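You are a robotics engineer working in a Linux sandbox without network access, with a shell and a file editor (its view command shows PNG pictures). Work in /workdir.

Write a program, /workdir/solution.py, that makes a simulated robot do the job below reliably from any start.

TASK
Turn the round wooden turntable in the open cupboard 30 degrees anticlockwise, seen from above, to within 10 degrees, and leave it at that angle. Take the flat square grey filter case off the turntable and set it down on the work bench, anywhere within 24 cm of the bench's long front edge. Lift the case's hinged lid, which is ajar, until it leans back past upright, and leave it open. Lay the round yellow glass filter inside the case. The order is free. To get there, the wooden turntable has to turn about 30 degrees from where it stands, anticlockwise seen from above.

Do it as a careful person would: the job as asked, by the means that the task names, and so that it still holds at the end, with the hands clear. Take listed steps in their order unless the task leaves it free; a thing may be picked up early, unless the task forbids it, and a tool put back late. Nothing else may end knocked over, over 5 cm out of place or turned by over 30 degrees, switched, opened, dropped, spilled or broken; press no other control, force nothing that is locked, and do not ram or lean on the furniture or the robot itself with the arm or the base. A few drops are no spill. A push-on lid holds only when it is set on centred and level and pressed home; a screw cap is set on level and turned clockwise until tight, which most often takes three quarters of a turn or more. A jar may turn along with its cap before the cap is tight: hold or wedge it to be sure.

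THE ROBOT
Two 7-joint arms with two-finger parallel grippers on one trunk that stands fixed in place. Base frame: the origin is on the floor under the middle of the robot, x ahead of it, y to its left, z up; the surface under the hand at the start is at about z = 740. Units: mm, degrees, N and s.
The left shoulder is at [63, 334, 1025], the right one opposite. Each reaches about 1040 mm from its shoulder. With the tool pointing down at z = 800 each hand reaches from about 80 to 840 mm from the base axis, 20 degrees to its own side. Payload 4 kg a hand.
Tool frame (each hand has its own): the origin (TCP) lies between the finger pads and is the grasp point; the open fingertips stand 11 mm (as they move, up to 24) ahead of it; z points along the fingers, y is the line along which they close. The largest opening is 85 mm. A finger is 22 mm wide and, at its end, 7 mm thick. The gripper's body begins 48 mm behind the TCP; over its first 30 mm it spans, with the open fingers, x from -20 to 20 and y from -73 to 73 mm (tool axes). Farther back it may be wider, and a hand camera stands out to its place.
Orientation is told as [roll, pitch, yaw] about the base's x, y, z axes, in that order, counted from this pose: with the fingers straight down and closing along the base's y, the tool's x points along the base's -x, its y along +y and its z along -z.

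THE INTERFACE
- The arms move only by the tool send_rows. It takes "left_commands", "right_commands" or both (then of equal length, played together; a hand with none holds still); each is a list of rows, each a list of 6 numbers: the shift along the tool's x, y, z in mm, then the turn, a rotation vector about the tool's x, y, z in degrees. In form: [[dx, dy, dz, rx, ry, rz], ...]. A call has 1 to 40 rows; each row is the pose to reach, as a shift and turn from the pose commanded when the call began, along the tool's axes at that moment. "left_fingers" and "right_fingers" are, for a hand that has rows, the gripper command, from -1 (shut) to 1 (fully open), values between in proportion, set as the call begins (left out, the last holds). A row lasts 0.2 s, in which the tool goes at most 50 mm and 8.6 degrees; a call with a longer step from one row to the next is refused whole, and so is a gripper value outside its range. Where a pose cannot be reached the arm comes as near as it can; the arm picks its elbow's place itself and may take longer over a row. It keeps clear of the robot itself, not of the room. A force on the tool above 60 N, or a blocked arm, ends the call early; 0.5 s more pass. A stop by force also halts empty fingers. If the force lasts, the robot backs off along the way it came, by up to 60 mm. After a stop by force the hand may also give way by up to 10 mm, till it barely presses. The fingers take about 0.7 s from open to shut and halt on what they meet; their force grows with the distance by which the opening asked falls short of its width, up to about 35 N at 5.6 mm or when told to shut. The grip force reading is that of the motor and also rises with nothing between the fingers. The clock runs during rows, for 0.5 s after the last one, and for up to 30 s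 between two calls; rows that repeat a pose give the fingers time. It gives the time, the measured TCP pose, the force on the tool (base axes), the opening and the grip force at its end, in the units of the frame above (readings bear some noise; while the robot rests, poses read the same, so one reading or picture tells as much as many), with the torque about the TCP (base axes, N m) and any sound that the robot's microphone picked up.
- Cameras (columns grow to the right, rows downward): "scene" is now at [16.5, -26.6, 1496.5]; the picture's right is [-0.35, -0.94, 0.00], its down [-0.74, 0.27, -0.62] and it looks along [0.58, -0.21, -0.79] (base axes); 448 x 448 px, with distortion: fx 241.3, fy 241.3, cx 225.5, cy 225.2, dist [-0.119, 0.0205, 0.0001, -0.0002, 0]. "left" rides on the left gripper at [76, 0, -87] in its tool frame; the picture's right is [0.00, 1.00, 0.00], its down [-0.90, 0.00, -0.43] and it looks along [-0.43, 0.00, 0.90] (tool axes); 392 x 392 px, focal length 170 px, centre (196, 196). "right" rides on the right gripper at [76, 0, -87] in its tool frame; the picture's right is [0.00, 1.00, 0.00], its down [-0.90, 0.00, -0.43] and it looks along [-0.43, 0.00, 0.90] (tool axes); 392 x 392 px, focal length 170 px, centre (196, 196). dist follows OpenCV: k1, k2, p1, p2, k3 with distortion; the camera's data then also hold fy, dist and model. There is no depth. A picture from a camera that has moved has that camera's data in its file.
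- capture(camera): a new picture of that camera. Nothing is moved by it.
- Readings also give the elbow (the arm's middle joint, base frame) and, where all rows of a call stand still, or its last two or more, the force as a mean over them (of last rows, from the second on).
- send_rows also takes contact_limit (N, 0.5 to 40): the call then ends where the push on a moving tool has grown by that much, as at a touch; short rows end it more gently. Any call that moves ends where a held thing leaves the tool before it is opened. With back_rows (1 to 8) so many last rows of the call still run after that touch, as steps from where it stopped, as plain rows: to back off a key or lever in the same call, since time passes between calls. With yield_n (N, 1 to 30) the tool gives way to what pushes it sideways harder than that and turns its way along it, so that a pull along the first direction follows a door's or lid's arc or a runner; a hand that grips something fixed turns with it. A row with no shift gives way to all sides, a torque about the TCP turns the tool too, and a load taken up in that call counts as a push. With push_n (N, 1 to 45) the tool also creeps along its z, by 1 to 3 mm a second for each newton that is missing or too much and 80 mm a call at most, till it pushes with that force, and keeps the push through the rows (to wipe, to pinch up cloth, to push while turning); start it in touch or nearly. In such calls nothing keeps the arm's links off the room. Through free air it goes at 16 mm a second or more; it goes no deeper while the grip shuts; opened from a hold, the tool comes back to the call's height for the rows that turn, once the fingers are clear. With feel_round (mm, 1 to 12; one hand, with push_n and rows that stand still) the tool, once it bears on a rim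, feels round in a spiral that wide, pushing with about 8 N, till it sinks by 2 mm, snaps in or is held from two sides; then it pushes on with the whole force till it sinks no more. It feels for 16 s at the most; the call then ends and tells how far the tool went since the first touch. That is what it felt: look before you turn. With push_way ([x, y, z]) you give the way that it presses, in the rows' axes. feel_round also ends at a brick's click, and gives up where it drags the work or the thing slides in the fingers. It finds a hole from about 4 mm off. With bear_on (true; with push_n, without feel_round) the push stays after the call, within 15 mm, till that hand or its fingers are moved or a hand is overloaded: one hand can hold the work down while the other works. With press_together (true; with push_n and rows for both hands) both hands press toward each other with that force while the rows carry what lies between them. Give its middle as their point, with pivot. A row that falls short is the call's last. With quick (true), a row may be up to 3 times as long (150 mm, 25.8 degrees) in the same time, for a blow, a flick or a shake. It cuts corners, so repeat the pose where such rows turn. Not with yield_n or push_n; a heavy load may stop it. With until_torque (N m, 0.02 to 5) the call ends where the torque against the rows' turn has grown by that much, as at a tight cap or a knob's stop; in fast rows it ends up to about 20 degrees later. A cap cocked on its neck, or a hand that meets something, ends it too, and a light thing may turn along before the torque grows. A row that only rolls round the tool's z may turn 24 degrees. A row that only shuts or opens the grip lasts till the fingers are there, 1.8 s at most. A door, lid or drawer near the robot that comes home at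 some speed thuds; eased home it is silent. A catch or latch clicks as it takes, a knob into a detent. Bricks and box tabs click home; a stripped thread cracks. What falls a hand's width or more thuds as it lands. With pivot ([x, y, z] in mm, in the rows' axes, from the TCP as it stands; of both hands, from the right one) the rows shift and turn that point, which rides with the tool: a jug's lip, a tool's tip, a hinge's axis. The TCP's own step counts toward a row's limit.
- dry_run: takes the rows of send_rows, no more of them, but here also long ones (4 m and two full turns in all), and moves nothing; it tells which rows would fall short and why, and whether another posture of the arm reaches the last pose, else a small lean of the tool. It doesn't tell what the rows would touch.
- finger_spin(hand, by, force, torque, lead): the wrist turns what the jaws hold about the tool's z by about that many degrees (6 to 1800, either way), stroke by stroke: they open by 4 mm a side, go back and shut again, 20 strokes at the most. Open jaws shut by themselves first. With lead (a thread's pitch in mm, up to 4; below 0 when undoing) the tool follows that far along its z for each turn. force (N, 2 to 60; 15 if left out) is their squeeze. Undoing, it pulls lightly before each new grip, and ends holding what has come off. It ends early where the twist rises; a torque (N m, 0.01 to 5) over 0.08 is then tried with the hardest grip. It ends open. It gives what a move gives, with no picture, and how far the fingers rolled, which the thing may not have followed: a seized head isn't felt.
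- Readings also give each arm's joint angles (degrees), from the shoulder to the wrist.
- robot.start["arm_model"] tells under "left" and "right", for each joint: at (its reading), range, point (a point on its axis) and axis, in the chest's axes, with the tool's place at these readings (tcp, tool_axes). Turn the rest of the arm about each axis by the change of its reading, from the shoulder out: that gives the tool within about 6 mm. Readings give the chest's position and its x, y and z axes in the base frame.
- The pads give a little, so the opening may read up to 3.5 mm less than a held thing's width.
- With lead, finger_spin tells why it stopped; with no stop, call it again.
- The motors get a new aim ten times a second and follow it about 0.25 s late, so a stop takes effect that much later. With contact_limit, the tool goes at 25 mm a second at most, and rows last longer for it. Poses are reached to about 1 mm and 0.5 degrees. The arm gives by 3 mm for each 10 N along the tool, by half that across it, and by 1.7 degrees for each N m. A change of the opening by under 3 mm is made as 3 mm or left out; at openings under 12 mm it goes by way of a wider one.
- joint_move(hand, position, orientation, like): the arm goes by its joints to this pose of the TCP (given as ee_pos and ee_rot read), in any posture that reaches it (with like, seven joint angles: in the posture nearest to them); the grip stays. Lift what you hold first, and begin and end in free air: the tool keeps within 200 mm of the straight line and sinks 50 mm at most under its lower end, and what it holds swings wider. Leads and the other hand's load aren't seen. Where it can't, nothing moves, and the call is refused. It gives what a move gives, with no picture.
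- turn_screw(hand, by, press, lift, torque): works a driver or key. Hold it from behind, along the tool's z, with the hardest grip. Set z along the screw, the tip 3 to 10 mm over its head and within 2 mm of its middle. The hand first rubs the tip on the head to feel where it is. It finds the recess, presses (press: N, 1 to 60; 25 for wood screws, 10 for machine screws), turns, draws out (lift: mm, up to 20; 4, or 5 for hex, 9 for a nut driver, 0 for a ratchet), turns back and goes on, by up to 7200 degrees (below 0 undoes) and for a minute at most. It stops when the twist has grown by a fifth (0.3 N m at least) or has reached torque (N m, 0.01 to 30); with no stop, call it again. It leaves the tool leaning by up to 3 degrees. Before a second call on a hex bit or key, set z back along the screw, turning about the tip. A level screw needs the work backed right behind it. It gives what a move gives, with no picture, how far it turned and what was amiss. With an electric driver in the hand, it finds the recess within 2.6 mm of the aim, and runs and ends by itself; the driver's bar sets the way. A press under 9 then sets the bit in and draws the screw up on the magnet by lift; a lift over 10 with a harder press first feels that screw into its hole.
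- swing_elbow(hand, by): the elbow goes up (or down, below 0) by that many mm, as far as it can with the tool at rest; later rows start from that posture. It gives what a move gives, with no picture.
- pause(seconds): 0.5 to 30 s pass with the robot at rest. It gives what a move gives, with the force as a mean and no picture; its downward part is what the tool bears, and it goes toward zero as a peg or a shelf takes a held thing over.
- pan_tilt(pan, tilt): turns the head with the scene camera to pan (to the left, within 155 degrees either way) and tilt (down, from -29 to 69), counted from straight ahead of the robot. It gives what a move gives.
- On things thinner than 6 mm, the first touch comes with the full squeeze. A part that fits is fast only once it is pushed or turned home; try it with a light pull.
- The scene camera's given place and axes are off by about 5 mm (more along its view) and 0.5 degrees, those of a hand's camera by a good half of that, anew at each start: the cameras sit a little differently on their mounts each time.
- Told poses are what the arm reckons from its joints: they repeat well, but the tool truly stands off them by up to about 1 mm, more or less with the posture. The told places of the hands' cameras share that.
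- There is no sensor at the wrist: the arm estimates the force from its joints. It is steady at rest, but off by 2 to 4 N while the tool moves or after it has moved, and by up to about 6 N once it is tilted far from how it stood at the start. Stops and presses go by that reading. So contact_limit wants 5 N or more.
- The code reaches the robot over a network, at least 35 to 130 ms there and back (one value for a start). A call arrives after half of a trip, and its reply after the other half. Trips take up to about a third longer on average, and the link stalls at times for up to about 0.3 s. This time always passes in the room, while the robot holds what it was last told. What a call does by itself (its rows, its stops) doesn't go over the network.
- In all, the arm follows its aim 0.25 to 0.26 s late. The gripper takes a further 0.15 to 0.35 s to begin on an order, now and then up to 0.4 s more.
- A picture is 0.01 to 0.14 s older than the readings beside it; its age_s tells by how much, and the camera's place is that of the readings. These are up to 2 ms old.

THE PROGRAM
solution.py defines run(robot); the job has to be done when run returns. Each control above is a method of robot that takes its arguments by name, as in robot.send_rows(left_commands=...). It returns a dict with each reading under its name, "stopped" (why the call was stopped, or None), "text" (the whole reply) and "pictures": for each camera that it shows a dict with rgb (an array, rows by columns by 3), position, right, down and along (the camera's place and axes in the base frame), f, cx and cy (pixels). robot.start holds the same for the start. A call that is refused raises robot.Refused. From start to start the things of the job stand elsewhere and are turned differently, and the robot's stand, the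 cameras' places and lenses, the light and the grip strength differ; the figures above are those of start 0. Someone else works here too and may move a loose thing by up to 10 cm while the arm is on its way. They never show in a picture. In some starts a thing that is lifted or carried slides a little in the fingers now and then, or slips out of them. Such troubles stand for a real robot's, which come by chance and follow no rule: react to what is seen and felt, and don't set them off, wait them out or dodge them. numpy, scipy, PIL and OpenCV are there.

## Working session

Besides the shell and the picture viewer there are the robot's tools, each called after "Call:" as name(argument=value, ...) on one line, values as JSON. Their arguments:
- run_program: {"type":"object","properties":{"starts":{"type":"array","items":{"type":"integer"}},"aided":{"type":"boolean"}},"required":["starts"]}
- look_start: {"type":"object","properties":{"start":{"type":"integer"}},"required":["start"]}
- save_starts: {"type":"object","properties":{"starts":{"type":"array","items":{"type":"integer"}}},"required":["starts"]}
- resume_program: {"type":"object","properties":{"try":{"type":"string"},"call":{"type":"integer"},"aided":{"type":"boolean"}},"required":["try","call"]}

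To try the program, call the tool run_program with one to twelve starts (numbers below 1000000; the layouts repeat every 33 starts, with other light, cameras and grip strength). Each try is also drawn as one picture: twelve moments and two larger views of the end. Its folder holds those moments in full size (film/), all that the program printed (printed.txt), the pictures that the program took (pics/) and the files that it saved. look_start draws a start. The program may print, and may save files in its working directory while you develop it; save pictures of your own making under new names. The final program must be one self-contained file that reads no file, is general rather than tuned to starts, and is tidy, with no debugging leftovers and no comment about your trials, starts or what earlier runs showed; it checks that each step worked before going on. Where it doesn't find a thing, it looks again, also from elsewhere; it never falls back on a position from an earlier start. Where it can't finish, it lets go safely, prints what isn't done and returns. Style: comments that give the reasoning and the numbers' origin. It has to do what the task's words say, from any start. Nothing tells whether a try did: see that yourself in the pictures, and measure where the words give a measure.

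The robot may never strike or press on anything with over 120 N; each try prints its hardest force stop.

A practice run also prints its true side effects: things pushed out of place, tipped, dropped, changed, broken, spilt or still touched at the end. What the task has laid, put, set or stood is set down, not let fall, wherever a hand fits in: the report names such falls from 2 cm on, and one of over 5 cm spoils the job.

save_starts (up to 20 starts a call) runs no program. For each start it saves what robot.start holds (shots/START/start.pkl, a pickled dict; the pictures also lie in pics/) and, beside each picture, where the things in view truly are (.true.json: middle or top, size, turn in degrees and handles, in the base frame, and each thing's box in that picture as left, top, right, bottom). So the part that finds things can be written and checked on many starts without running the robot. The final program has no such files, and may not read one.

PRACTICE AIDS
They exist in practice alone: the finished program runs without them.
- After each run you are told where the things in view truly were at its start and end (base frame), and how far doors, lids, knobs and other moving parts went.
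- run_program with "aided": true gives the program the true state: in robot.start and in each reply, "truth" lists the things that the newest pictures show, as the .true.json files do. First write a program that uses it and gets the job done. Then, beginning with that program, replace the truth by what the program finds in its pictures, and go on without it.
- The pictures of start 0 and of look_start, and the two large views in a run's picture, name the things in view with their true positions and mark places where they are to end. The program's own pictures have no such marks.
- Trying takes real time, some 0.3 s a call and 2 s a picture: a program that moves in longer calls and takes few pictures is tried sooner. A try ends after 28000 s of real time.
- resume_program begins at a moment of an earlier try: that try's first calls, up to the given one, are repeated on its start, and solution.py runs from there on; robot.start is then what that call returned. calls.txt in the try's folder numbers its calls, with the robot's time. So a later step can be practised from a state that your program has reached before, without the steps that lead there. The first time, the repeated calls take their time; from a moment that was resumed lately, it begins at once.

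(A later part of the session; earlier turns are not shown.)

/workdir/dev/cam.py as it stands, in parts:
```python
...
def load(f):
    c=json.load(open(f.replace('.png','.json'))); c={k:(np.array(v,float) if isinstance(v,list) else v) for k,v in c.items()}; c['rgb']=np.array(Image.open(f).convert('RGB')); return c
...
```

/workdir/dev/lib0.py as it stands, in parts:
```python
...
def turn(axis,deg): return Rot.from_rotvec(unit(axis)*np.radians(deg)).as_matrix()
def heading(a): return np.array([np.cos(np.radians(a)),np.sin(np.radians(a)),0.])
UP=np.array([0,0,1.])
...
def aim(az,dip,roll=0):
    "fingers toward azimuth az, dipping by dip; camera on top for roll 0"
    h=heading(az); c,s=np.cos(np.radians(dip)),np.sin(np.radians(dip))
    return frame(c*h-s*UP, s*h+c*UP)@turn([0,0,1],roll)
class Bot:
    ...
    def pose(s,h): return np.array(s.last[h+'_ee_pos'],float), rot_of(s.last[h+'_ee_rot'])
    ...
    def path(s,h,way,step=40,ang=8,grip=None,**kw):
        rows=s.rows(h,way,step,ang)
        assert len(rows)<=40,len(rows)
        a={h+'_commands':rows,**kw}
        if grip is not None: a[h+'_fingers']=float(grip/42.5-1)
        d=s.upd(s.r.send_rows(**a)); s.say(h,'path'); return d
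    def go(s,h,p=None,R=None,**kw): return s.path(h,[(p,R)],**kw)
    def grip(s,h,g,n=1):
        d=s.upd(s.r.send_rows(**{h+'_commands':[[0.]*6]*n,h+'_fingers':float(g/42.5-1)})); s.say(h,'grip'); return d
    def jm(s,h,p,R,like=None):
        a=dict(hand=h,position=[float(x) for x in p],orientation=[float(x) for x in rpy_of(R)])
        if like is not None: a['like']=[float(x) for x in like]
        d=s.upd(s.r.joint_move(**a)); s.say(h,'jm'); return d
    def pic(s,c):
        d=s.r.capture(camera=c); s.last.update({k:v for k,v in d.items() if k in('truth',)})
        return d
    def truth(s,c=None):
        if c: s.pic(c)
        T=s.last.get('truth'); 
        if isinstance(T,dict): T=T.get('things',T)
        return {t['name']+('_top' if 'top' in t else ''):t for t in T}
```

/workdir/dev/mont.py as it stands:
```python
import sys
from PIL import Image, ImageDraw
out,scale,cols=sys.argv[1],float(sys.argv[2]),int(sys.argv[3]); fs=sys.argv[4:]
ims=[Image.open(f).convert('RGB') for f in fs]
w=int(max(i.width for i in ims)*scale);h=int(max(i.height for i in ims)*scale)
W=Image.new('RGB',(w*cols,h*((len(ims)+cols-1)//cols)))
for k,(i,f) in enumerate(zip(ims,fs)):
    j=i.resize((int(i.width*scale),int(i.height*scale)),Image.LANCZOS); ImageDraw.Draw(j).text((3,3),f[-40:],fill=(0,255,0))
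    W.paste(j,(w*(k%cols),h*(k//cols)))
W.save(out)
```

View /workdir/v/a.png

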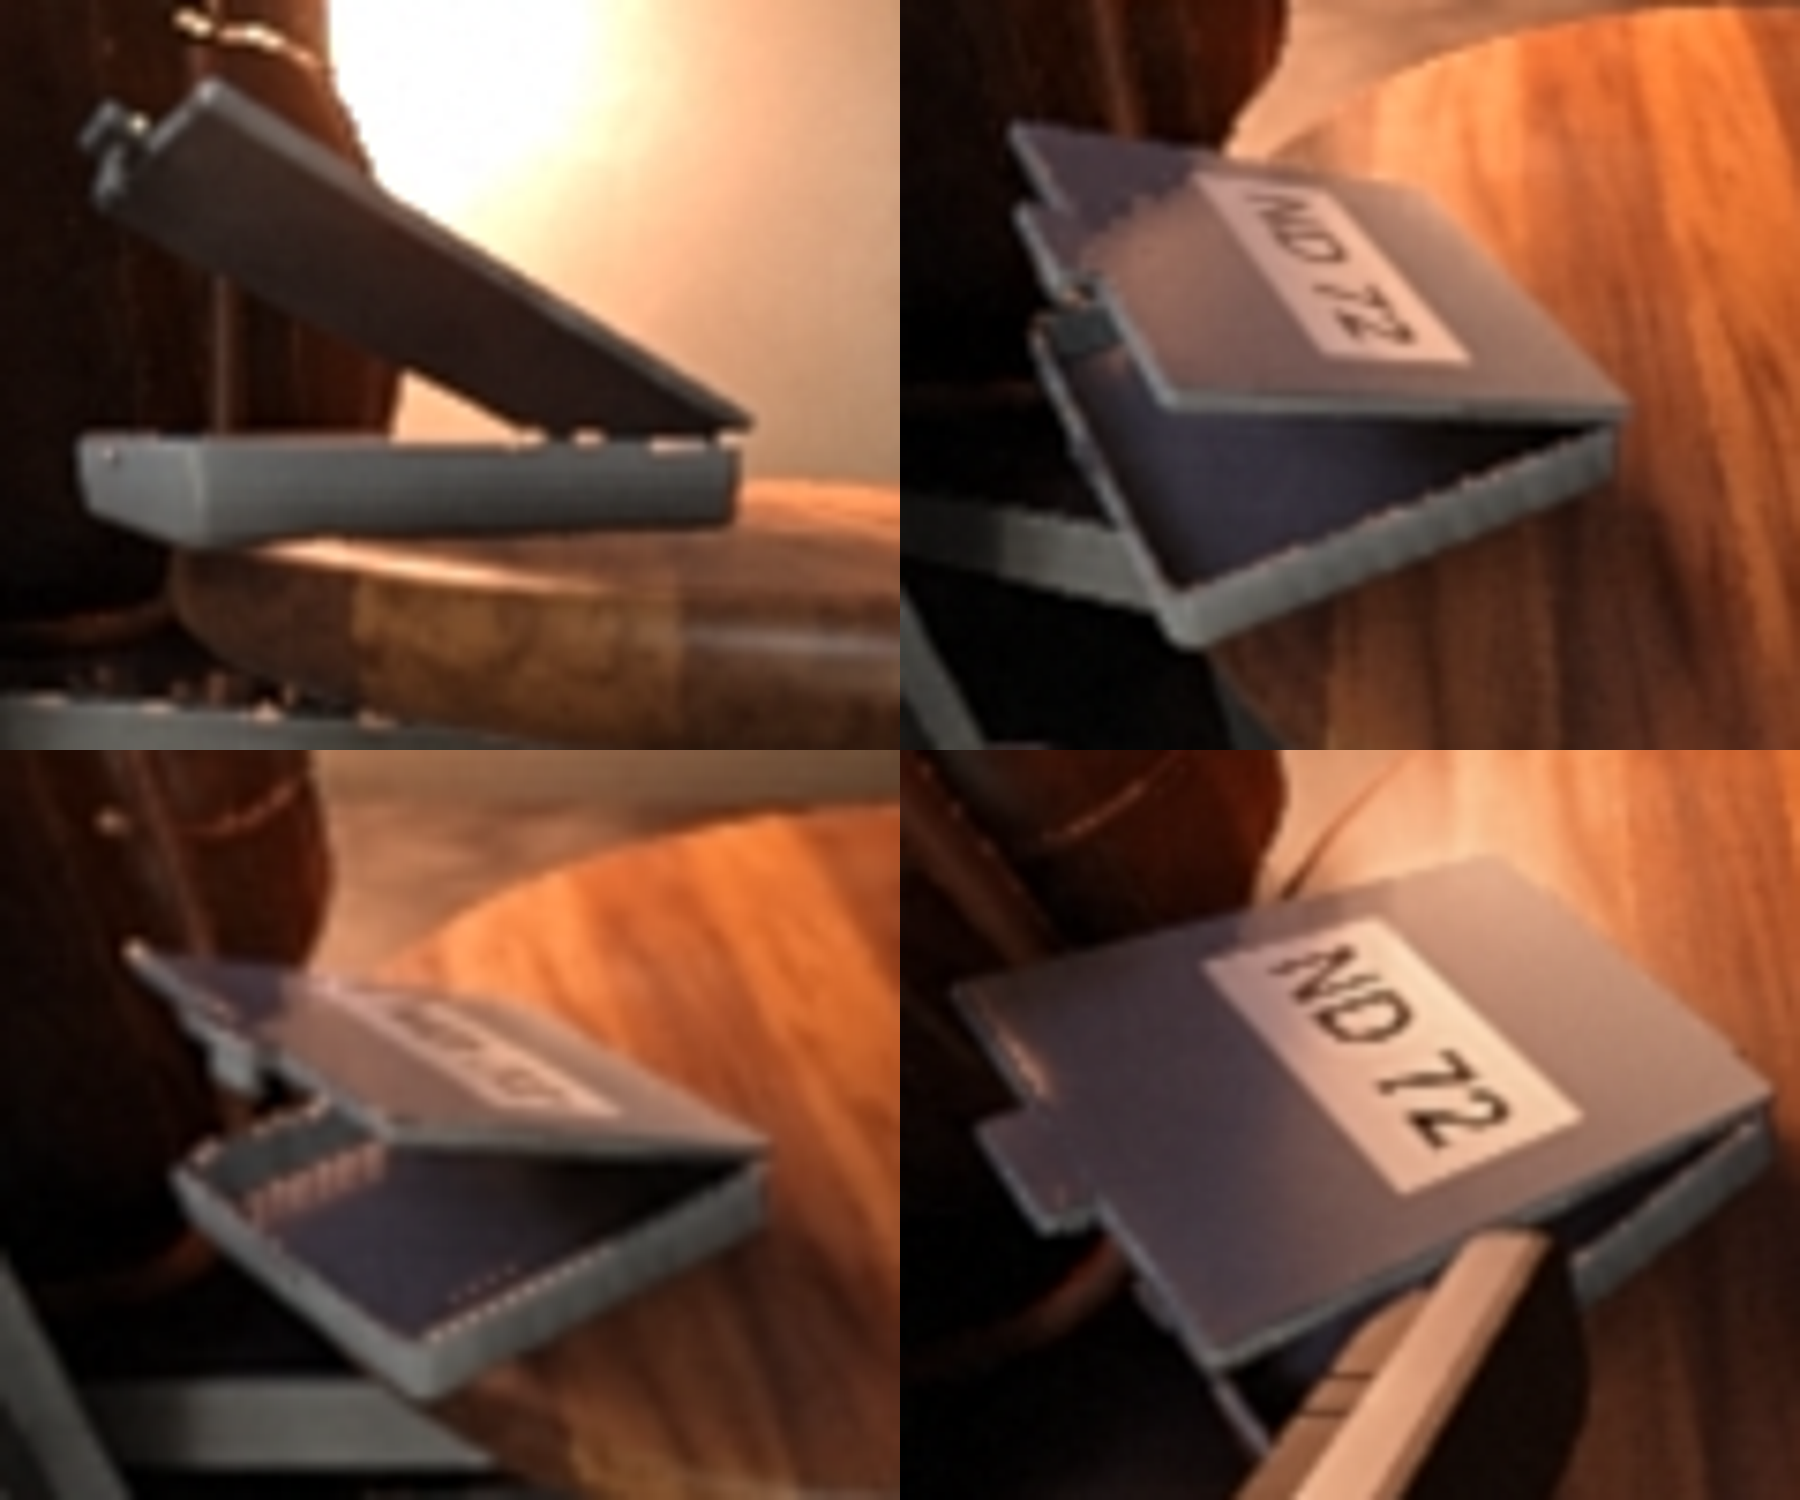

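```bash
cd /workdir; cat > dev/kin.py <<'E'
import pickle,numpy as np
from lib0 import *
from scipy.optimize import least_squares
S=pickle.load(open('/workdir/shots/0/start.pkl','rb')); AM=S['arm_model']; CH=np.array(S['chest position'])
def fk(h,q):
    m=AM[h]; R=np.eye(3); t=np.zeros(3); pts=[]
    for i in range(7):
        p=np.array(m['point'][i]); pts.append(R@p+t+CH)
        Q=turn(m['axis'][i],q[i]-m['at'][i]); t=R@(p-Q@p)+t; R=R@Q
    return R@np.array(m['tcp'])+t+CH, R@np.array(m['tool_axes']).T, np.array(pts)
def ik(h,p,R,seed,w=0.02):
    lim=np.array(AM[h]['range'])
    def f(q):
        a,B,_=fk(h,q); return np.r_[a-p,5*Rot.from_matrix(B.T@R).as_rotvec(degrees=True),w*(q-seed)]
    r=least_squares(f,np.clip(seed,lim[:,0]+1,lim[:,1]-1),bounds=(lim[:,0],lim[:,1]))
    return r.x,np.linalg.norm(r.fun[:6])
if __name__=='__main__':
    np.set_printoptions(precision=0,suppress=True,linewidth=200)
    for h,y in (('right',-190),('left',-190)):
      for roll in (0,90,-90):
        for p,az,dip in [([560,y,1080],0,25),([690,y+30,973],-15,0),([755,y+15,973],-15,0),([770,y-65,973],15,0),([760,y+60,1040],-15,25),([790,y,1040],40,25)]:
            q,e=ik(h,np.array(p),aim(az,dip,roll),np.array([25,10,0,120,0,-40,-30.+roll]))
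            print(h,roll,p,az,dip,q,round(e,1),fk(h,q)[2][3])
E
cd dev; python3 kin.py
```

```text
right 0 [560, -190, 1080] 0 25 [ 35.   6.   3. 131. -60. -34.  40.] 0.0 [ 102. -307. 1443.]
right 0 [690, -160, 973] -15 0 [ 45.  53.  11. 113. -55. -74.   6.] 0.0 [ 304.  -96. 1275.]
right 0 [755, -175, 973] -15 0 [ 39.  56.  13. 104. -51. -68.   9.] 0.0 [ 333. -115. 1262.]
right 0 [770, -255, 973] 15 0 [  9.  53.  14. 114.  15. -79. -14.] 0.0 [ 396. -284. 1274.]
right 0 [760, -130, 1040] -15 25 [ 25.  38. -13.  89. -83. -48.  63.] 0.0 [ 299. -227. 1355.]
right 0 [790, -190, 1040] 40 25 [  9.  39.  22.  88.  79. -51. -65.] 0.0 [ 327. -294. 1348.]
right 90 [560, -190, 1080] 0 25 [ 24.   7.  -9. 131. -61. -35. -49.] 0.0 [ 108. -315. 1443.]
right 90 [690, -160, 973] -15 0 [  11.   62.  -38.  111.  -39. -104.  -57.] 0.0 [ 424. -264. 1226.]
right 90 [755, -175, 973] -15 0 [  6.  64. -39. 102. -33. -95. -51.] 0.0 [ 435. -297. 1213.]
right 90 [770, -255, 973] 15 0 [-37.  75. -59. 112.  18. -61. -39.] 0.0 [ 376. -583. 1142.]
right 90 [760, -130, 1040] -15 25 [ 19.  40. -22.  89. -80. -53. -26.] 0.0 [ 314. -248. 1350.]
right 90 [790, -190, 1040] 40 25 [-30.  47. -45.  86. -62.  15.  16.] 0.0 [ 321. -486. 1315.]
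right -90 [560, -190, 1080] 0 25 [ 100.   37.  102.  133. -130.   23. -170.] 0.0 [  27.  -73. 1356.]
right -90 [690, -160, 973] -15 0 [  -5.  109.  -98.  111.   23. -117. -165.] 0.0 [ 457. -377.  893.]
right -90 [755, -175, 973] -15 0 [  -9.  102.  -92.  102.   13. -107. -175.] 0.0 [ 465. -408.  940.]
right -90 [770, -255, 973] 15 0 [ -44.  102.  -90.  112.    8.  -53. -175.] 0.0 [ 350. -624.  945.]
right -90 [760, -130, 1040] -15 25 [  65.   48.   58.   91. -144.  -11. -175.] 0.0 [ 203.  -46. 1301.]
right -90 [790, -190, 1040] 40 25 [ -30.   47.  -45.   86.  -62.   15. -164.] 0.0 [ 321. -486. 1315.]
left 0 [560, -190, 1080] 0 25 [ 51.  46. -32.  72. -88. -76.  73.] 0.0 [ 254.  103. 1322.]
left 0 [690, -160, 973] -15 0 [ 55.  59.   7.  89. -42. -62.  16.] 0.0 [ 271.   36. 1240.]
left 0 [755, -175, 973] -15 0 [ 51.  64.   8.  76. -42. -53.  20.] 0.0 [ 301.   40. 1211.]
left 0 [770, -255, 973] 15 0 [  59.   93.   74.    2. -164.  -67.   87.] 33.8 [284. -25. 999.]
left 0 [760, -130, 1040] -15 25 [ 33.  47. -19.  72. -80. -34.  78.] 0.1 [ 322.  169. 1312.]
left 0 [790, -190, 1040] 40 25 [  55.   79.   61.    2. -175.  -82.   98.] 99.5 [ 306.   -4. 1098.]
left 90 [560, -190, 1080] 0 25 [ 51.  46. -32.  72. -88. -76. 163.] 0.0 [ 254.  103. 1322.]
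left 90 [690, -160, 973] -15 0 [ 55.  59.   7.  89. -42. -62. 106.] 0.0 [ 271.   36. 1239.]
left 90 [755, -175, 973] -15 0 [ 51.  64.   8.  76. -42. -53. 109.] 0.0 [ 301.   40. 1211.]
left 90 [770, -255, 973] 15 0 [  58.   93.   17.    2. -105.  -68.  175.] 33.9 [ 288.  -23. 1003.]
left 90 [760, -130, 1040] -15 25 [ 33.  47. -18.  72. -80. -34. 168.] 0.1 [ 322.  169. 1312.]
left 90 [790, -190, 1040] 40 25 [ 52.  77. -25.  13. -88. -82. 175.] 104.6 [ 318.   12. 1123.]
left -90 [560, -190, 1080] 0 25 [ 51.  46. -32.  72. -88. -76. -17.] 0.0 [ 254.  103. 1322.]
left -90 [690, -160, 973] -15 0 [ 55.  59.   7.  89. -42. -62. -74.] 0.0 [ 271.   36. 1240.]
left -90 [755, -175, 973] -15 0 [ 51.  64.   8.  76. -42. -53. -71.] 0.0 [ 301.   40. 1211.]
left -90 [770, -255, 973] 15 0 [  59.   93.   74.    2. -163.  -67.   -3.] 33.7 [284. -25. 999.]
left -90 [760, -130, 1040] -15 25 [ 33.  47. -19.  72. -80. -34. -12.] 0.1 [ 322.  169. 1312.]
left -90 [790, -190, 1040] 40 25 [  55.   79.   61.    2. -175.  -82.    8.] 99.4 [ 306.   -4. 1098.]
```

```bash
cd /workdir; cat >> dev/lib0.py <<'E'
def st(b,c='right'):
    T=b.truth(c)
    g=lambda n,*k:[T[n].get(a) for a in k] if n in T else None
    print('   TT',g('wooden turntable','centre','now'),'case',g('grey filter case','centre','yaw','tilt'),'lid',g('grey filter case lid','now','pivot','axis'),'F',g('yellow filter','centre','tilt'))
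    return T
E
cat > dev/e2.py <<'E'
def run(robot):
    b=Bot(robot); T=b.truth()
    C=np.array(T['wooden turntable']['centre'])
    b.go('left',[300,380,1200])
    b.jm('right',C+heading(175)*230,aim(-15,0,-90),like=[40,55,10,105,-50,-70,100])
    b.go('right',C+heading(175)*163,grip=45,step=20); st(b)
    b.grip('right',0); st(b)
    b.path('right',[(C+heading(175+a)*163,aim(-15+a,0,-90)) for a in range(2,31,2)]); st(b)
    b.grip('right',45)
    p,R=b.pose('right'); b.go('right',p-R[:,2]*80); T=st(b)
    L=T['grey filter case lid']; H=np.array(L['pivot']); fr=T['grey filter case']['yaw']-90; a=L['now']
    R=aim(fr+180,a,-90); z=R[:,2]
    b.go('right',H-z*170,R,grip=26); st(b)
    b.go('right',H-z*88,R,step=15); st(b)
    b.grip('right',0); st(b)
    b.go('right',H-z*88+UP*15,R,step=5); st(b)
    b.go('right',H-z*88+UP*50,R,step=5); st(b)
    robot.pause(seconds=10); st(b)
E
cat dev/lib0.py dev/e2.py > solution.py
```

```text
(no output)
```

Call:
run_program(starts=[0], aided=true)

```text
start 0: the program ran to its end; ended at 43 s after 23 calls; force stops 0; side effects: filter case lid is still touched; picture: runs/004_start0/film.png
truly, at the start (base frame, mm): wooden turntable middle [910.0, -190.0, 973.0], turned to -0.0 degrees (shut 0.0, open 360.0); grey filter case middle [834.0, -85.0, 990.0], turned -135.0 degrees; bench front strip top [315.0, 0.0, 740.0], turned -90.0 degrees; grey filter case lid middle [838.0, -88.0, 1020.0], turned to 24.6 degrees (shut 0.0, open 125.0); yellow filter middle [250.0, 65.0, 743.0], turned 54.0 degrees; grey filter case top [835.0, -85.0, 986.0], turned -135.0 degrees; wide-angle lens front cap middle [482.0, 68.0, 841.0], turned -70.0 degrees; wide-angle lens focus ring middle [482.0, 68.0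, 804.0], turned to 0.0 degrees (shut 0.0, open 120.0); cupboard wing latch middle [540.0, -545.0, 1172.0], turned to 90.0 degrees (shut 0.0, open 90.0); wide-angle lens middle [482.0, 68.0, 792.0], turned -70.0 degrees; ultra-wide lens front cap middle [480.0, -70.0, 799.0], turned -115.0 degrees
truly, at the end (base frame, mm): wooden turntable middle [910.0, -190.0, 973.0], turned to 29.7 degrees (shut 0.0, open 360.0); grey filter case middle [799.0, -137.0, 1012.0], turned -105.0 degrees; bench front strip top [315.0, 0.0, 740.0], turned -90.0 degrees; grey filter case lid middle [796.0, -136.0, 1068.0], turned to 58.7 degrees (shut 0.0, open 125.0); yellow filter middle [250.0, 65.0, 743.0], turned 54.0 degrees; grey filter case top [802.0, -138.0, 1009.0], turned -105.0 degrees; rear lens cap middle [880.0, -120.0, 1242.0], turned -90.0 degrees; rear lens cap middle [880.0, -250.0, 1242.0], turned -90.0 degrees; portrait lens middle [880.0, -120.0, 1286.0], turned -90.0 degrees; telephoto lens aperture ring middle [880.0, -250.0, 1256.0], turned to 0.0 degrees (shut 0.0, open 51.0); rear lens cap middle [900.0, 0.0, 1242.0], turned -90.0 degrees; macro lens aperture ring middle [900.0, 0.0, 1256.0], turned to 0.0 degrees (shut 0.0, open 60.0); portrait lens focus ring middle [880.0, -120.0, 1311.0], turned to 0.0 degrees (shut 0.0, open 120.0); macro lens middle [900.0, 0.0, 1281.0], turned -90.0 degrees; portrait lens front cap middle [880.0, -120.0, 1334.0], turned -90.0 degrees; shoulder strap middle [869.0, 107.0, 986.0]
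truly, parts that move: wooden turntable turns from 0 (shut) to 360 (open) degrees: -0 at the start, -0 to 29.7 on the way, 29.7 at the end; grey filter case lid turns from 0 (shut) to 125 (open) degrees: 24.6 at the start, 24.6 to 59 on the way, 58.7 at the end; wide-angle lens focus ring turns from 0 (shut) to 120 (open) degrees: 0 at the start, 0 to 0 on the way, 0 at the end; cupboard wing latch turns from 0 (shut) to 90 (open) degrees: 90 at the start, 90 to 90 on the way, 90 at the end; reportage lens focus ring turns from 0 (shut) to 120 (open) degrees: 0 at the start, 0 to 0 on the way, 0 at the end; right cupboard door turns from 0 (shut) to 128 (open) degrees: 128 at the start, 128 to 128 on the way, 128 at the end; ultra-wide lens focus ring turns from 0 (shut) to 120 (open) degrees: 0 at the start, 0 to 0 on the way, 0 at the end; telephoto lens aperture ring turns from 0 (shut) to 51 (open) degrees: 0 at the start, 0 to 0 on the way, 0 at the end
F [0.1, 1.3, -0.8] T [-0.3, -0.37, -0.19] gap 44.9 0.0 q [13.9, 54.3, 21.7, 115.3, 13.5, -82.1, 70.1] el [394.0, -253.1, 1267.8] stop None 
path right t 21.5 p [685.0, -279.4, 973.6] r [89.9, 0.0, -75.2] F [0.1, 1.3, -1.0] T [-0.16, -0.43, -0.15] gap 44.9 0.1 q [11.7, 53.2, 22.9, 129.6, 16.4, -95.8, 72.8] el [393.1, -267.2, 1275.0] stop None 
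   TT [[910.0, -190.0, 973.0], 29.7] case [[792.0, -136.0, 990.0], -105.0, 0] lid [24.6, [839.0, -149.0, 998.0], [0.26, 0.96, 0.0]] F [[250.0, 65.0, 743.0], 0]
path right t 24.8 p [688.9, -108.8, 1068.8] r [65.5, 0.2, -104.8] F [-0.7, 1.3, -1.3] T [-0.44, -0.48, -0.32] gap 25.7 0.1 q [83.8, 62.2, 92.2, 99.0, -63.6, 22.2, 91.3] el [112.8, 42.2, 1214.7] stop None 
   TT [[910.0, -190.0, 973.0], 29.7] case [[792.0, -136.0, 990.0], -105.0, 0] lid [24.6, [839.0, -149.0, 998.0], [0.26, 0.96, 0.0]] F [[250.0, 65.0, 743.0], 0]
path right t 26.7 p [761.7, -128.5, 1034.4] r [65.5, -0.1, -105.0] F [-2.7, 0.3, -0.5] T [-0.46, -0.42, 0.11] gap 25.7 0.0 q [71.7, 63.6, 82.7, 91.0, -66.1, 17.5, 93.0] el [189.0, 26.8, 1206.1] stop None 
   TT [[910.0, -190.0, 973.0], 29.7] case [[792.0, -136.0, 990.0], -105.0, 0] lid [24.6, [839.0, -149.0, 998.0], [0.26, 0.96, 0.0]] F [[250.0, 65.0, 743.0], 0]
grip right t 28.1 p [761.9, -128.9, 1035.0] r [65.8, 0.0, -105.0] F [-1.7, 0.8, -0.1] T [-0.51, -0.65, -0.08] gap 9.4 34.3 q [71.7, 63.5, 82.5, 91.2, -66.3, 17.1, 93.2] el [189.0, 27.0, 1207.0] stop None 
   TT [[910.0, -190.0, 973.0], 29.7] case [[792.0, -136.0, 990.0], -105.0, 0] lid [25.9, [839.0, -149.0, 998.0], [0.26, 0.96, 0.0]] F [[250.0, 65.0, 743.0], 0]
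path right t 29.4 p [761.2, -128.2, 1049.1] r [64.9, -0.2, -104.9] F [-1.0, 1.4, -0.9] T [-0.49, -0.35, -0.26] gap 10.5 33.1 q [71.8, 62.8, 84.6, 89.7, -64.0, 20.5, 91.6] el [188.0, 25.0, 1212.1] stop None 
   TT [[910.0, -190.0, 973.0], 29.7] case [[790.0, -135.0, 993.0], -105.0, 7] lid [36.1, [836.0, -147.0, 1007.0], [0.26, 0.97, 0.0]] F [[250.0, 65.0, 743.0], 0]
path right t 31.7 p [761.5, -128.0, 1085.3] r [65.3, -0.1, -104.9] F [0.4, 0.0, -1.6] T [-0.42, -0.34, -0.29] gap 10.5 33.0 q [72.2, 62.3, 89.6, 87.4, -63.0, 25.6, 90.8] el [186.2, 23.7, 1215.1] stop None 
   TT [[910.0, -190.0, 973.0], 29.7] case [[800.0, -137.0, 1012.0], -105.0, 30] lid [59.0, [836.0, -147.0, 1044.0], [0.26, 0.97, 0.0]] F [[250.0, 65.0, 743.0], 0]
   TT [[910.0, -190.0, 973.0], 29.7] case [[799.0, -137.0, 1012.0], -105.0, 30] lid [58.7, [836.0, -147.0, 1043.0], [0.26, 0.97, 0.0]] F [[250.0, 65.0, 743.0], 0]
```

```bash
cd /workdir; D=$(ls -d runs/*|tail -1); echo $D; cat $D/printed.txt; cat $D/calls.txt | tr '\n' ';'; python3 dev/mont.py v/a.png 1.2 4 $(ls $D/pics/*right.png | tail -n +2)
```

```text
runs/004_start0
path left t 2.3 p [300.2, 380.1, 1200.0] r [-0.2, 0.0, 0.0] F [-0.6, -1.0, 0.6] T [0.18, -0.2, -0.04] gap 85.0 0.0 q [48.6, -14.8, 42.5, 86.9, 10.1, 103.9, 175.4] el [-3.0, 412.1, 1433.0] stop None 
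jm right t 12.1 p [681.2, -169.9, 973.4] r [89.9, 0.1, -104.9] F [-0.1, -0.1, -1.6] T [-0.47, -0.37, -0.03] gap 85.0 0.1 q [44.6, 52.8, 11.5, 115.4, -54.0, -75.3, 94.3] el [303.0, -98.0, 1278.1] stop None 
path right t 13.5 p [747.2, -175.9, 972.8] r [90.0, 0.1, -105.0] F [-0.7, -0.5, -1.3] T [-0.53, -0.45, 0.09] gap 45.2 0.1 q [39.5, 55.2, 12.9, 105.2, -50.5, -68.8, 98.4] el [331.1, -114.0, 1264.0] stop None 
   TT [[910.0, -190.0, 973.0], -0.0] case [[834.0, -85.0, 990.0], -135.0, 0] lid [24.6, [869.0, -119.0, 998.0], [0.71, 0.71, 0.0]] F [[250.0, 65.0, 743.0], 0]
grip right t 15.0 p [747.2, -176.1, 972.4] r [89.9, 0.0, -104.9] F [-0.5, -1.2, -1.2] T [-0.74, -0.21, 0.25] gap 21.1 34.6 q [39.5, 55.2, 12.9, 105.3, -50.3, -68.7, 98.3] el [331.1, -114.0, 1264.0] stop None 
   TT [[910.0, -190.0, 973.0], -0.0] case [[834.0, -85.0, 990.0], -135.0, 0] lid [24.6, [869.0, -119.0, 998.0], [0.71, 0.71, 0.0]] F [[250.0, 65.0, 743.0], 0]
path right t 18.8 p [761.4, -258.4, 972.2] r [89.8, 0.0, -74.5] F [-2.6, 1.1, -1.3] T [-0.39, -0.21, 0.15] gap 21.1 34.9 q [13.6, 54.4, 21.9, 115.3, 14.5, -82.4, 69.8] el [394.9, -254.8, 1268.0] stop None 
   TT [[910.0, -190.0, 973.0], 29.5] case [[792.0, -136.0, 990.0], -105.0, 0] lid [24.6, [839.0, -149.0, 998.0], [0.27, 0.96, 0.0]] F [[250.0, 65.0, 743.0], 0]
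grip right t 20.3 p [762.2, -258.7, 973.4] r [90.0, 0.0, -75.1] F [0.1, 1.3, -0.8] T [-0.3, -0.37, -0.19] gap 44.9 0.0 q [13.9, 54.3, 21.7, 115.3, 13.5, -82.1, 70.1] el [394.0, -253.1, 1267.8] stop None 
path right t 21.5 p [685.0, -279.4, 973.6] r [89.9, 0.0, -75.2] F [0.1, 1.3, -1.0] T [-0.16, -0.43, -0.15] gap 44.9 0.1 q [11.7, 53.2, 22.9, 129.6, 16.4, -95.8, 72.8] el [393.1, -267.2, 1275.0] stop None 
   TT [[910.0, -190.0, 973.0], 29.7] case [[792.0, -136.0, 990.0], -105.0, 0] lid [24.6, [839.0, -149.0, 998.0], [0.26, 0.96, 0.0]] F [[250.0, 65.0, 743.0], 0]
path right t 24.8 p [688.9, -108.8, 1068.8] r [65.5, 0.2, -104.8] F [-0.7, 1.3, -1.3] T [-0.44, -0.48, -0.32] gap 25.7 0.1 q [83.8, 62.2, 92.2, 99.0, -63.6, 22.2, 91.3] el [112.8, 42.2, 1214.7] stop None 
   TT [[910.0, -190.0, 973.0], 29.7] case [[792.0, -136.0, 990.0], -105.0, 0] lid [24.6, [839.0, -149.0, 998.0], [0.26, 0.96, 0.0]] F [[250.0, 65.0, 743.0], 0]
path right t 26.7 p [761.7, -128.5, 1034.4] r [65.5, -0.1, -105.0] F [-2.7, 0.3, -0.5] T [-0.46, -0.42, 0.11] gap 25.7 0.0 q [71.7, 63.6, 82.7, 91.0, -66.1, 17.5, 93.0] el [189.0, 26.8, 1206.1] stop None 
   TT [[910.0, -190.0, 973.0], 29.7] case [[792.0, -136.0, 990.0], -105.0, 0] lid [24.6, [839.0, -149.0, 998.0], [0.26, 0.96, 0.0]] F [[250.0, 65.0, 743.0], 0]
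grip right t 28.1 p [761.9, -128.9, 1035.0] r [65.8, 0.0, -105.0] F [-1.7, 0.8, -0.1] T [-0.51, -0.65, -0.08] gap 9.4 34.3 q [71.7, 63.5, 82.5, 91.2, -66.3, 17.1, 93.2] el [189.0, 27.0, 1207.0] stop None 
   TT [[910.0, -190.0, 973.0], 29.7] case [[792.0, -136.0, 990.0], -105.0, 0] lid [25.9, [839.0, -149.0, 998.0], [0.26, 0.96, 0.0]] F [[250.0, 65.0, 743.0], 0]
path right t 29.4 p [761.2, -128.2, 1049.1] r [64.9, -0.2, -104.9] F [-1.0, 1.4, -0.9] T [-0.49, -0.35, -0.26] gap 10.5 33.1 q [71.8, 62.8, 84.6, 89.7, -64.0, 20.5, 91.6] el [188.0, 25.0, 1212.1] stop None 
   TT [[910.0, -190.0, 973.0], 29.7] case [[790.0, -135.0, 993.0], -105.0, 7] lid [36.1, [836.0, -147.0, 1007.0], [0.26, 0.97, 0.0]] F [[250.0, 65.0, 743.0], 0]
path right t 31.7 p [761.5, -128.0, 1085.3] r [65.3, -0.1, -104.9] F [0.4, 0.0, -1.6] T [-0.42, -0.34, -0.29] gap 10.5 33.0 q [72.2, 62.3, 89.6, 87.4, -63.0, 25.6, 90.8] el [186.2, 23.7, 1215.1] stop None 
   TT [[910.0, -190.0, 973.0], 29.7] case [[800.0, -137.0, 1012.0], -105.0, 30] lid [59.0, [836.0, -147.0, 1044.0], [0.26, 0.97, 0.0]] F [[250.0, 65.0, 743.0], 0]
   TT [[910.0, -190.0, 973.0], 29.7] case [[799.0, -137.0, 1012.0], -105.0, 30] lid [58.7, [836.0, -147.0, 1043.0], [0.26, 0.97, 0.0]] F [[250.0, 65.0, 743.0], 0]
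1 2.3 s send_rows;2 12.1 s joint_move;3 13.5 s send_rows;4 13.6 s capture;5 15.0 s send_rows;6 15.2 s capture;7 18.8 s send_rows;8 18.9 s capture;9 20.3 s send_rows;10 21.5 s send_rows;11 21.6 s capture;12 24.8 s send_rows;13 24.9 s capture;14 26.7 s send_rows;15 26.9 s capture;16 28.1 s send_rows;17 28.2 s capture;18 29.4 s send_rows;19 29.5 s capture;20 31.7 s send_rows;21 31.9 s capture;22 42.5 s pause;23 42.6 s capture;
```

View /workdir/v/a.png

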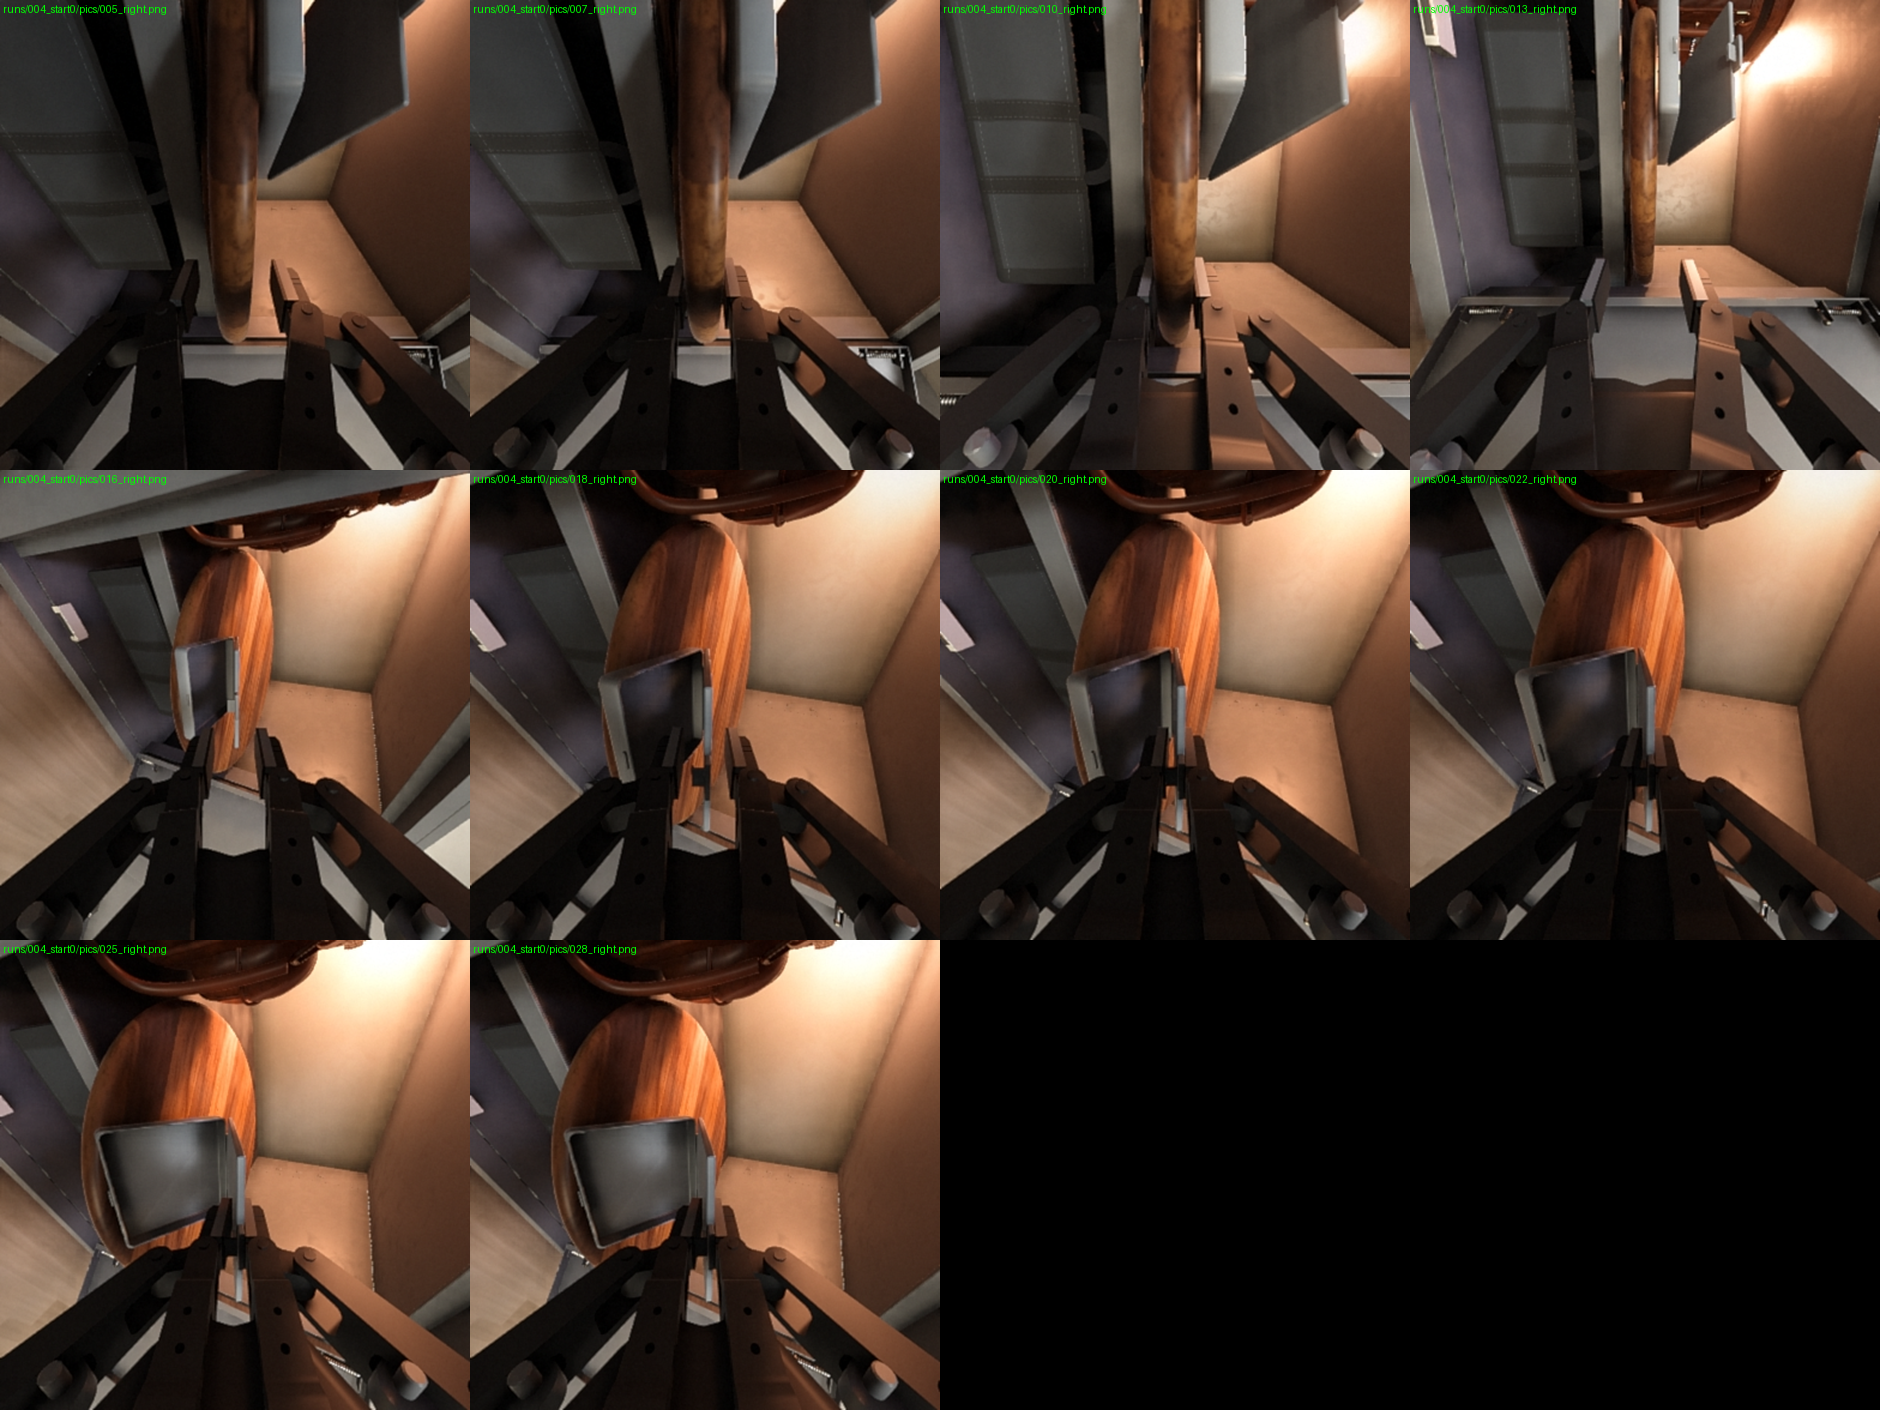

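```bash
cd /workdir; cat > dev/e3.py <<'E'
def run(robot):
    b=Bot(robot)
    b.go('left',[300,380,1200])
    b.jm('right',[520,-190,1150],aim(0,10),like=[30,30,0,120,-50,-60,0]); b.pic('right')
    b.go('right',[540,-120,1120],aim(-25,10)); b.pic('right')
    b.go('right',[600,-60,1020],aim(-35,5)); b.pic('right')
    b.go('right',[620,-280,1020],aim(20,5)); b.pic('right')
    b.go('right',[640,-190,1000],aim(0,-10)); b.pic('right')
    b.go('right',[640,-190,1050],aim(0,0),grip=10); b.pic('right')
    b.jm('left',[520,-20,1000],aim(-90,0),like=[0,40,0,100,-80,-80,50]); b.pic('left')
    b.go('left',[600,-20,1000],aim(-90,0)); b.pic('left')
    b.go('right',[640,-190,1050],aim(0,0,-90)); b.pic('left')
    b.go('left',[520,-20,1000],aim(-90,0)); b.pic('left')
E
cat dev/lib0.py dev/e3.py > solution.py
```

```text
(no output)
```

Call:
run_program(starts=[0], aided=true)

```text
start 0: the program ran to its end; ended at 33 s after 21 calls; force stops 0; side effects: none; picture: runs/005_start0/film.png
truly, at the start (base frame, mm): wooden turntable middle [910.0, -190.0, 973.0], turned to -0.0 degrees (shut 0.0, open 360.0); grey filter case middle [834.0, -85.0, 990.0], turned -135.0 degrees; bench front strip top [315.0, 0.0, 740.0], turned -90.0 degrees; grey filter case lid middle [838.0, -88.0, 1020.0], turned to 24.6 degrees (shut 0.0, open 125.0); yellow filter middle [250.0, 65.0, 743.0], turned 54.0 degrees; grey filter case top [835.0, -85.0, 986.0], turned -135.0 degrees; wide-angle lens front cap middle [482.0, 68.0, 841.0], turned -70.0 degrees; wide-angle lens focus ring middle [482.0, 68.0, 804.0], turned to 0.0 degrees (shut 0.0, open 120.0); cupboard wing latch middle [540.0, -545.0, 1172.0], turned to 90.0 degrees (shut 0.0, open 90.0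); wide-angle lens middle [482.0, 68.0, 792.0], turned -70.0 degrees; ultra-wide lens front cap middle [480.0, -70.0, 799.0], turned -115.0 degrees
truly, at the end (base frame, mm): wooden turntable middle [910.0, -190.0, 973.0], turned to -0.0 degrees (shut 0.0, open 360.0); grey filter case middle [834.0, -85.0, 990.0], turned -135.0 degrees; bench front strip top [315.0, 0.0, 740.0], turned -90.0 degrees; grey filter case lid middle [838.0, -88.0, 1020.0], turned to 24.6 degrees (shut 0.0, open 125.0); yellow filter middle [250.0, 65.0, 743.0], turned 54.0 degrees; grey filter case top [835.0, -85.0, 986.0], turned -135.0 degrees; reportage lens front cap middle [572.0, 0.0, 829.0], turned -82.0 degrees; wide-angle lens front cap middle [482.0, 68.0, 841.0], turned -70.0 degrees; reportage lens focus ring middle [572.0, 0.0, 799.0], turned to 0.0 degrees (shut 0.0, open 120.0); ultra-wide lens front cap middle [480.0, -70.0, 799.0], turned -115.0 degrees; wide-angle lens focus ring middle [482.0, 68.0, 804.0], turned to 0.0 degrees (shut 0.0, open 120.0); reportage lens middle [572.0, 0.0, 786.0], turned -82.0 degrees; ultra-wide lens focus ring middle [480.0, -70.0, 787.0], turned to 0.0 degrees (shut 0.0, open 120.0); wide-angle lens middle [482.0, 68.0, 792.0], turned -70.0 degrees; ultra-wide lens middle [480.0, -70.0, 771.0], turned -115.0 degrees; right cupboard door middle [646.0, -455.0, 990.0], turned to 128.0 degrees (shut 0.0, open 128.0)
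truly, parts that move: wooden turntable turns from 0 (shut) to 360 (open) degrees: -0 at the start, -0 to -0 on the way, -0 at the end; grey filter case lid turns from 0 (shut) to 125 (open) degrees: 24.6 at the start, 24.6 to 24.6 on the way, 24.6 at the end; wide-angle lens focus ring turns from 0 (shut) to 120 (open) degrees: 0 at the start, 0 to 0 on the way, 0 at the end; cupboard wing latch turns from 0 (shut) to 90 (open) degrees: 90 at the start, 90 to 90 on the way, 90 at the end; right cupboard door turns from 0 (shut) to 128 (open) degrees: 128 at the start, 128 to 128 on the way, 128 at the end; telephoto lens aperture ring turns from 0 (shut) to 51 (open) degrees: 0 at the start, 0 to 0 on the way, 0 at the end; ultra-wide lens focus ring turns from 0 (shut) to 120 (open) degrees: 0 at the start, 0 to 0 on the way, 0 at the end; reportage lens focus ring turns from 0 (shut) to 120 (open) degrees: 0 at the start, 0 to 0 on the way, 0 at the end
path left t 2.3 p [300.2, 380.1, 1200.0] r [-0.2, 0.0, 0.0] F [-0.6, -1.0, 0.6] T [0.18, -0.2, -0.04] gap 85.0 0.0 q [48.6, -14.8, 42.5, 86.9, 10.1, 103.9, 175.4] el [-3.0, 412.1, 1433.0] stop None 
jm right t 11.0 p [520.2, -190.2, 1149.4] r [1.3, 80.0, -178.8] F [-0.2, 2.2, -0.9] T [-0.51, -0.31, -0.29] gap 85.0 0.1 q [31.8, 1.6, -10.1, 139.0, -55.3, -53.3, 32.5] el [72.0, -329.0, 1445.1] stop None 
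path right t 12.6 p [539.7, -119.3, 1120.9] r [0.5, 79.7, 155.5] F [-0.2, 0.7, -0.4] T [-0.56, -0.33, -0.22] gap 85.0 0.1 q [47.9, 26.4, -14.9, 111.1, -90.0, -84.7, 44.0] el [187.8, -196.0, 1402.9] stop None 
path right t 14.2 p [600.6, -59.7, 1020.5] r [-4.8, 85.1, 140.2] F [-0.5, -0.6, -0.6] T [-0.59, -0.27, 0.01] gap 85.0 0.0 q [51.9, 52.1, -8.8, 88.1, -90.5, -93.2, 39.4] el [268.9, -73.1, 1284.0] stop None 
path right t 17.2 p [619.8, -280.0, 1020.7] r [-2.9, 84.9, -163.0] F [-0.8, 1.2, -3.7] T [-0.13, -0.71, -0.27] gap 85.0 0.0 q [-16.9, 37.3, -6.8, 138.7, 31.3, -79.2, 1.1] el [302.1, -409.1, 1359.9] stop None 
path right t 18.9 p [639.9, -190.8, 998.5] r [178.8, 79.9, -0.9] F [0.5, -1.4, -0.8] T [-0.45, -0.6, 0.16] gap 85.0 0.0 q [12.6, 59.2, -18.0, 130.9, -19.4, -113.7, 12.0] el [413.1, -257.0, 1242.1] stop None 
path right t 20.7 p [640.1, -189.3, 1050.0] r [37.6, 89.8, -142.6] F [-1.0, 0.0, -1.4] T [-0.35, -0.49, 0.01] gap 10.1 0.0 q [3.1, 42.8, -33.6, 132.6, -27.1, -91.7, 24.2] el [343.2, -320.9, 1336.1] stop None 
solution.py:72: UserWarning: Gimbal lock detected. Setting third angle to zero since it is not possible to uniquely determine all angles.
  b.jm('left',[520,-20,1000],aim(-90,0),like=[0,40,0,100,-80,-80,50]); b.pic('left')
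jm left t 27.1 p [520.2, -19.3, 1000.1] r [-40.3, 90.0, 49.6] F [0.9, -0.3, -0.6] T [-0.21, 0.06, -0.1] gap 85.0 0.1 q [-33.8, 83.6, -75.6, 101.9, -34.9, 27.6, 124.8] el [401.1, 570.1, 1078.0] stop None 
path left t 28.3 p [599.3, -21.4, 1000.5] r [-18.2, 90.0, 71.6] F [-0.7, -0.7, -0.9] T [-0.05, 0.11, -0.04] gap 85.0 0.1 q [-27.8, 82.0, -71.4, 84.5, -32.2, 39.9, 117.9] el [423.1, 531.9, 1088.9] stop None 
path right t 31.4 p [640.0, -189.8, 1050.1] r [90.2, 0.1, -89.6] F [-0.2, 0.3, -1.9] T [-0.44, -0.51, -0.13] gap 10.1 0.0 q [22.2, 37.6, -6.2, 133.7, -26.7, -83.9, 97.2] el [299.1, -239.1, 1358.9] stop None 
path left t 32.5 p [519.0, -19.9, 999.4] r [-1.9, 90.0, 88.3] F [1.2, -0.4, 0.4] T [0.15, 0.18, -0.13] gap 85.0 0.2 q [-33.9, 83.8, -75.7, 102.5, -35.5, 26.8, 125.5] el [401.0, 571.1, 1076.1] stop None
```

```bash
cd /workdir; D=$(ls -d runs/*|tail -1); echo $D; ls $D/pics/*.png; python3 dev/mont.py v/a.png 1.6 3 $(ls $D/pics/*right.png | tail -n +2);python3 dev/mont.py v/b.png 2 2 $(ls $D/pics/*left.png | tail -n +2)
```

```text
runs/005_start0
runs/005_start0/pics/000_left.png
runs/005_start0/pics/000_right.png
runs/005_start0/pics/000_scene.png
runs/005_start0/pics/004_right.png
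runs/005_start0/pics/006_right.png
runs/005_start0/pics/008_right.png
runs/005_start0/pics/011_right.png
runs/005_start0/pics/013_right.png
runs/005_start0/pics/015_right.png
runs/005_start0/pics/018_left.png
runs/005_start0/pics/020_left.png
runs/005_start0/pics/022_left.png
runs/005_start0/pics/025_left.png
```

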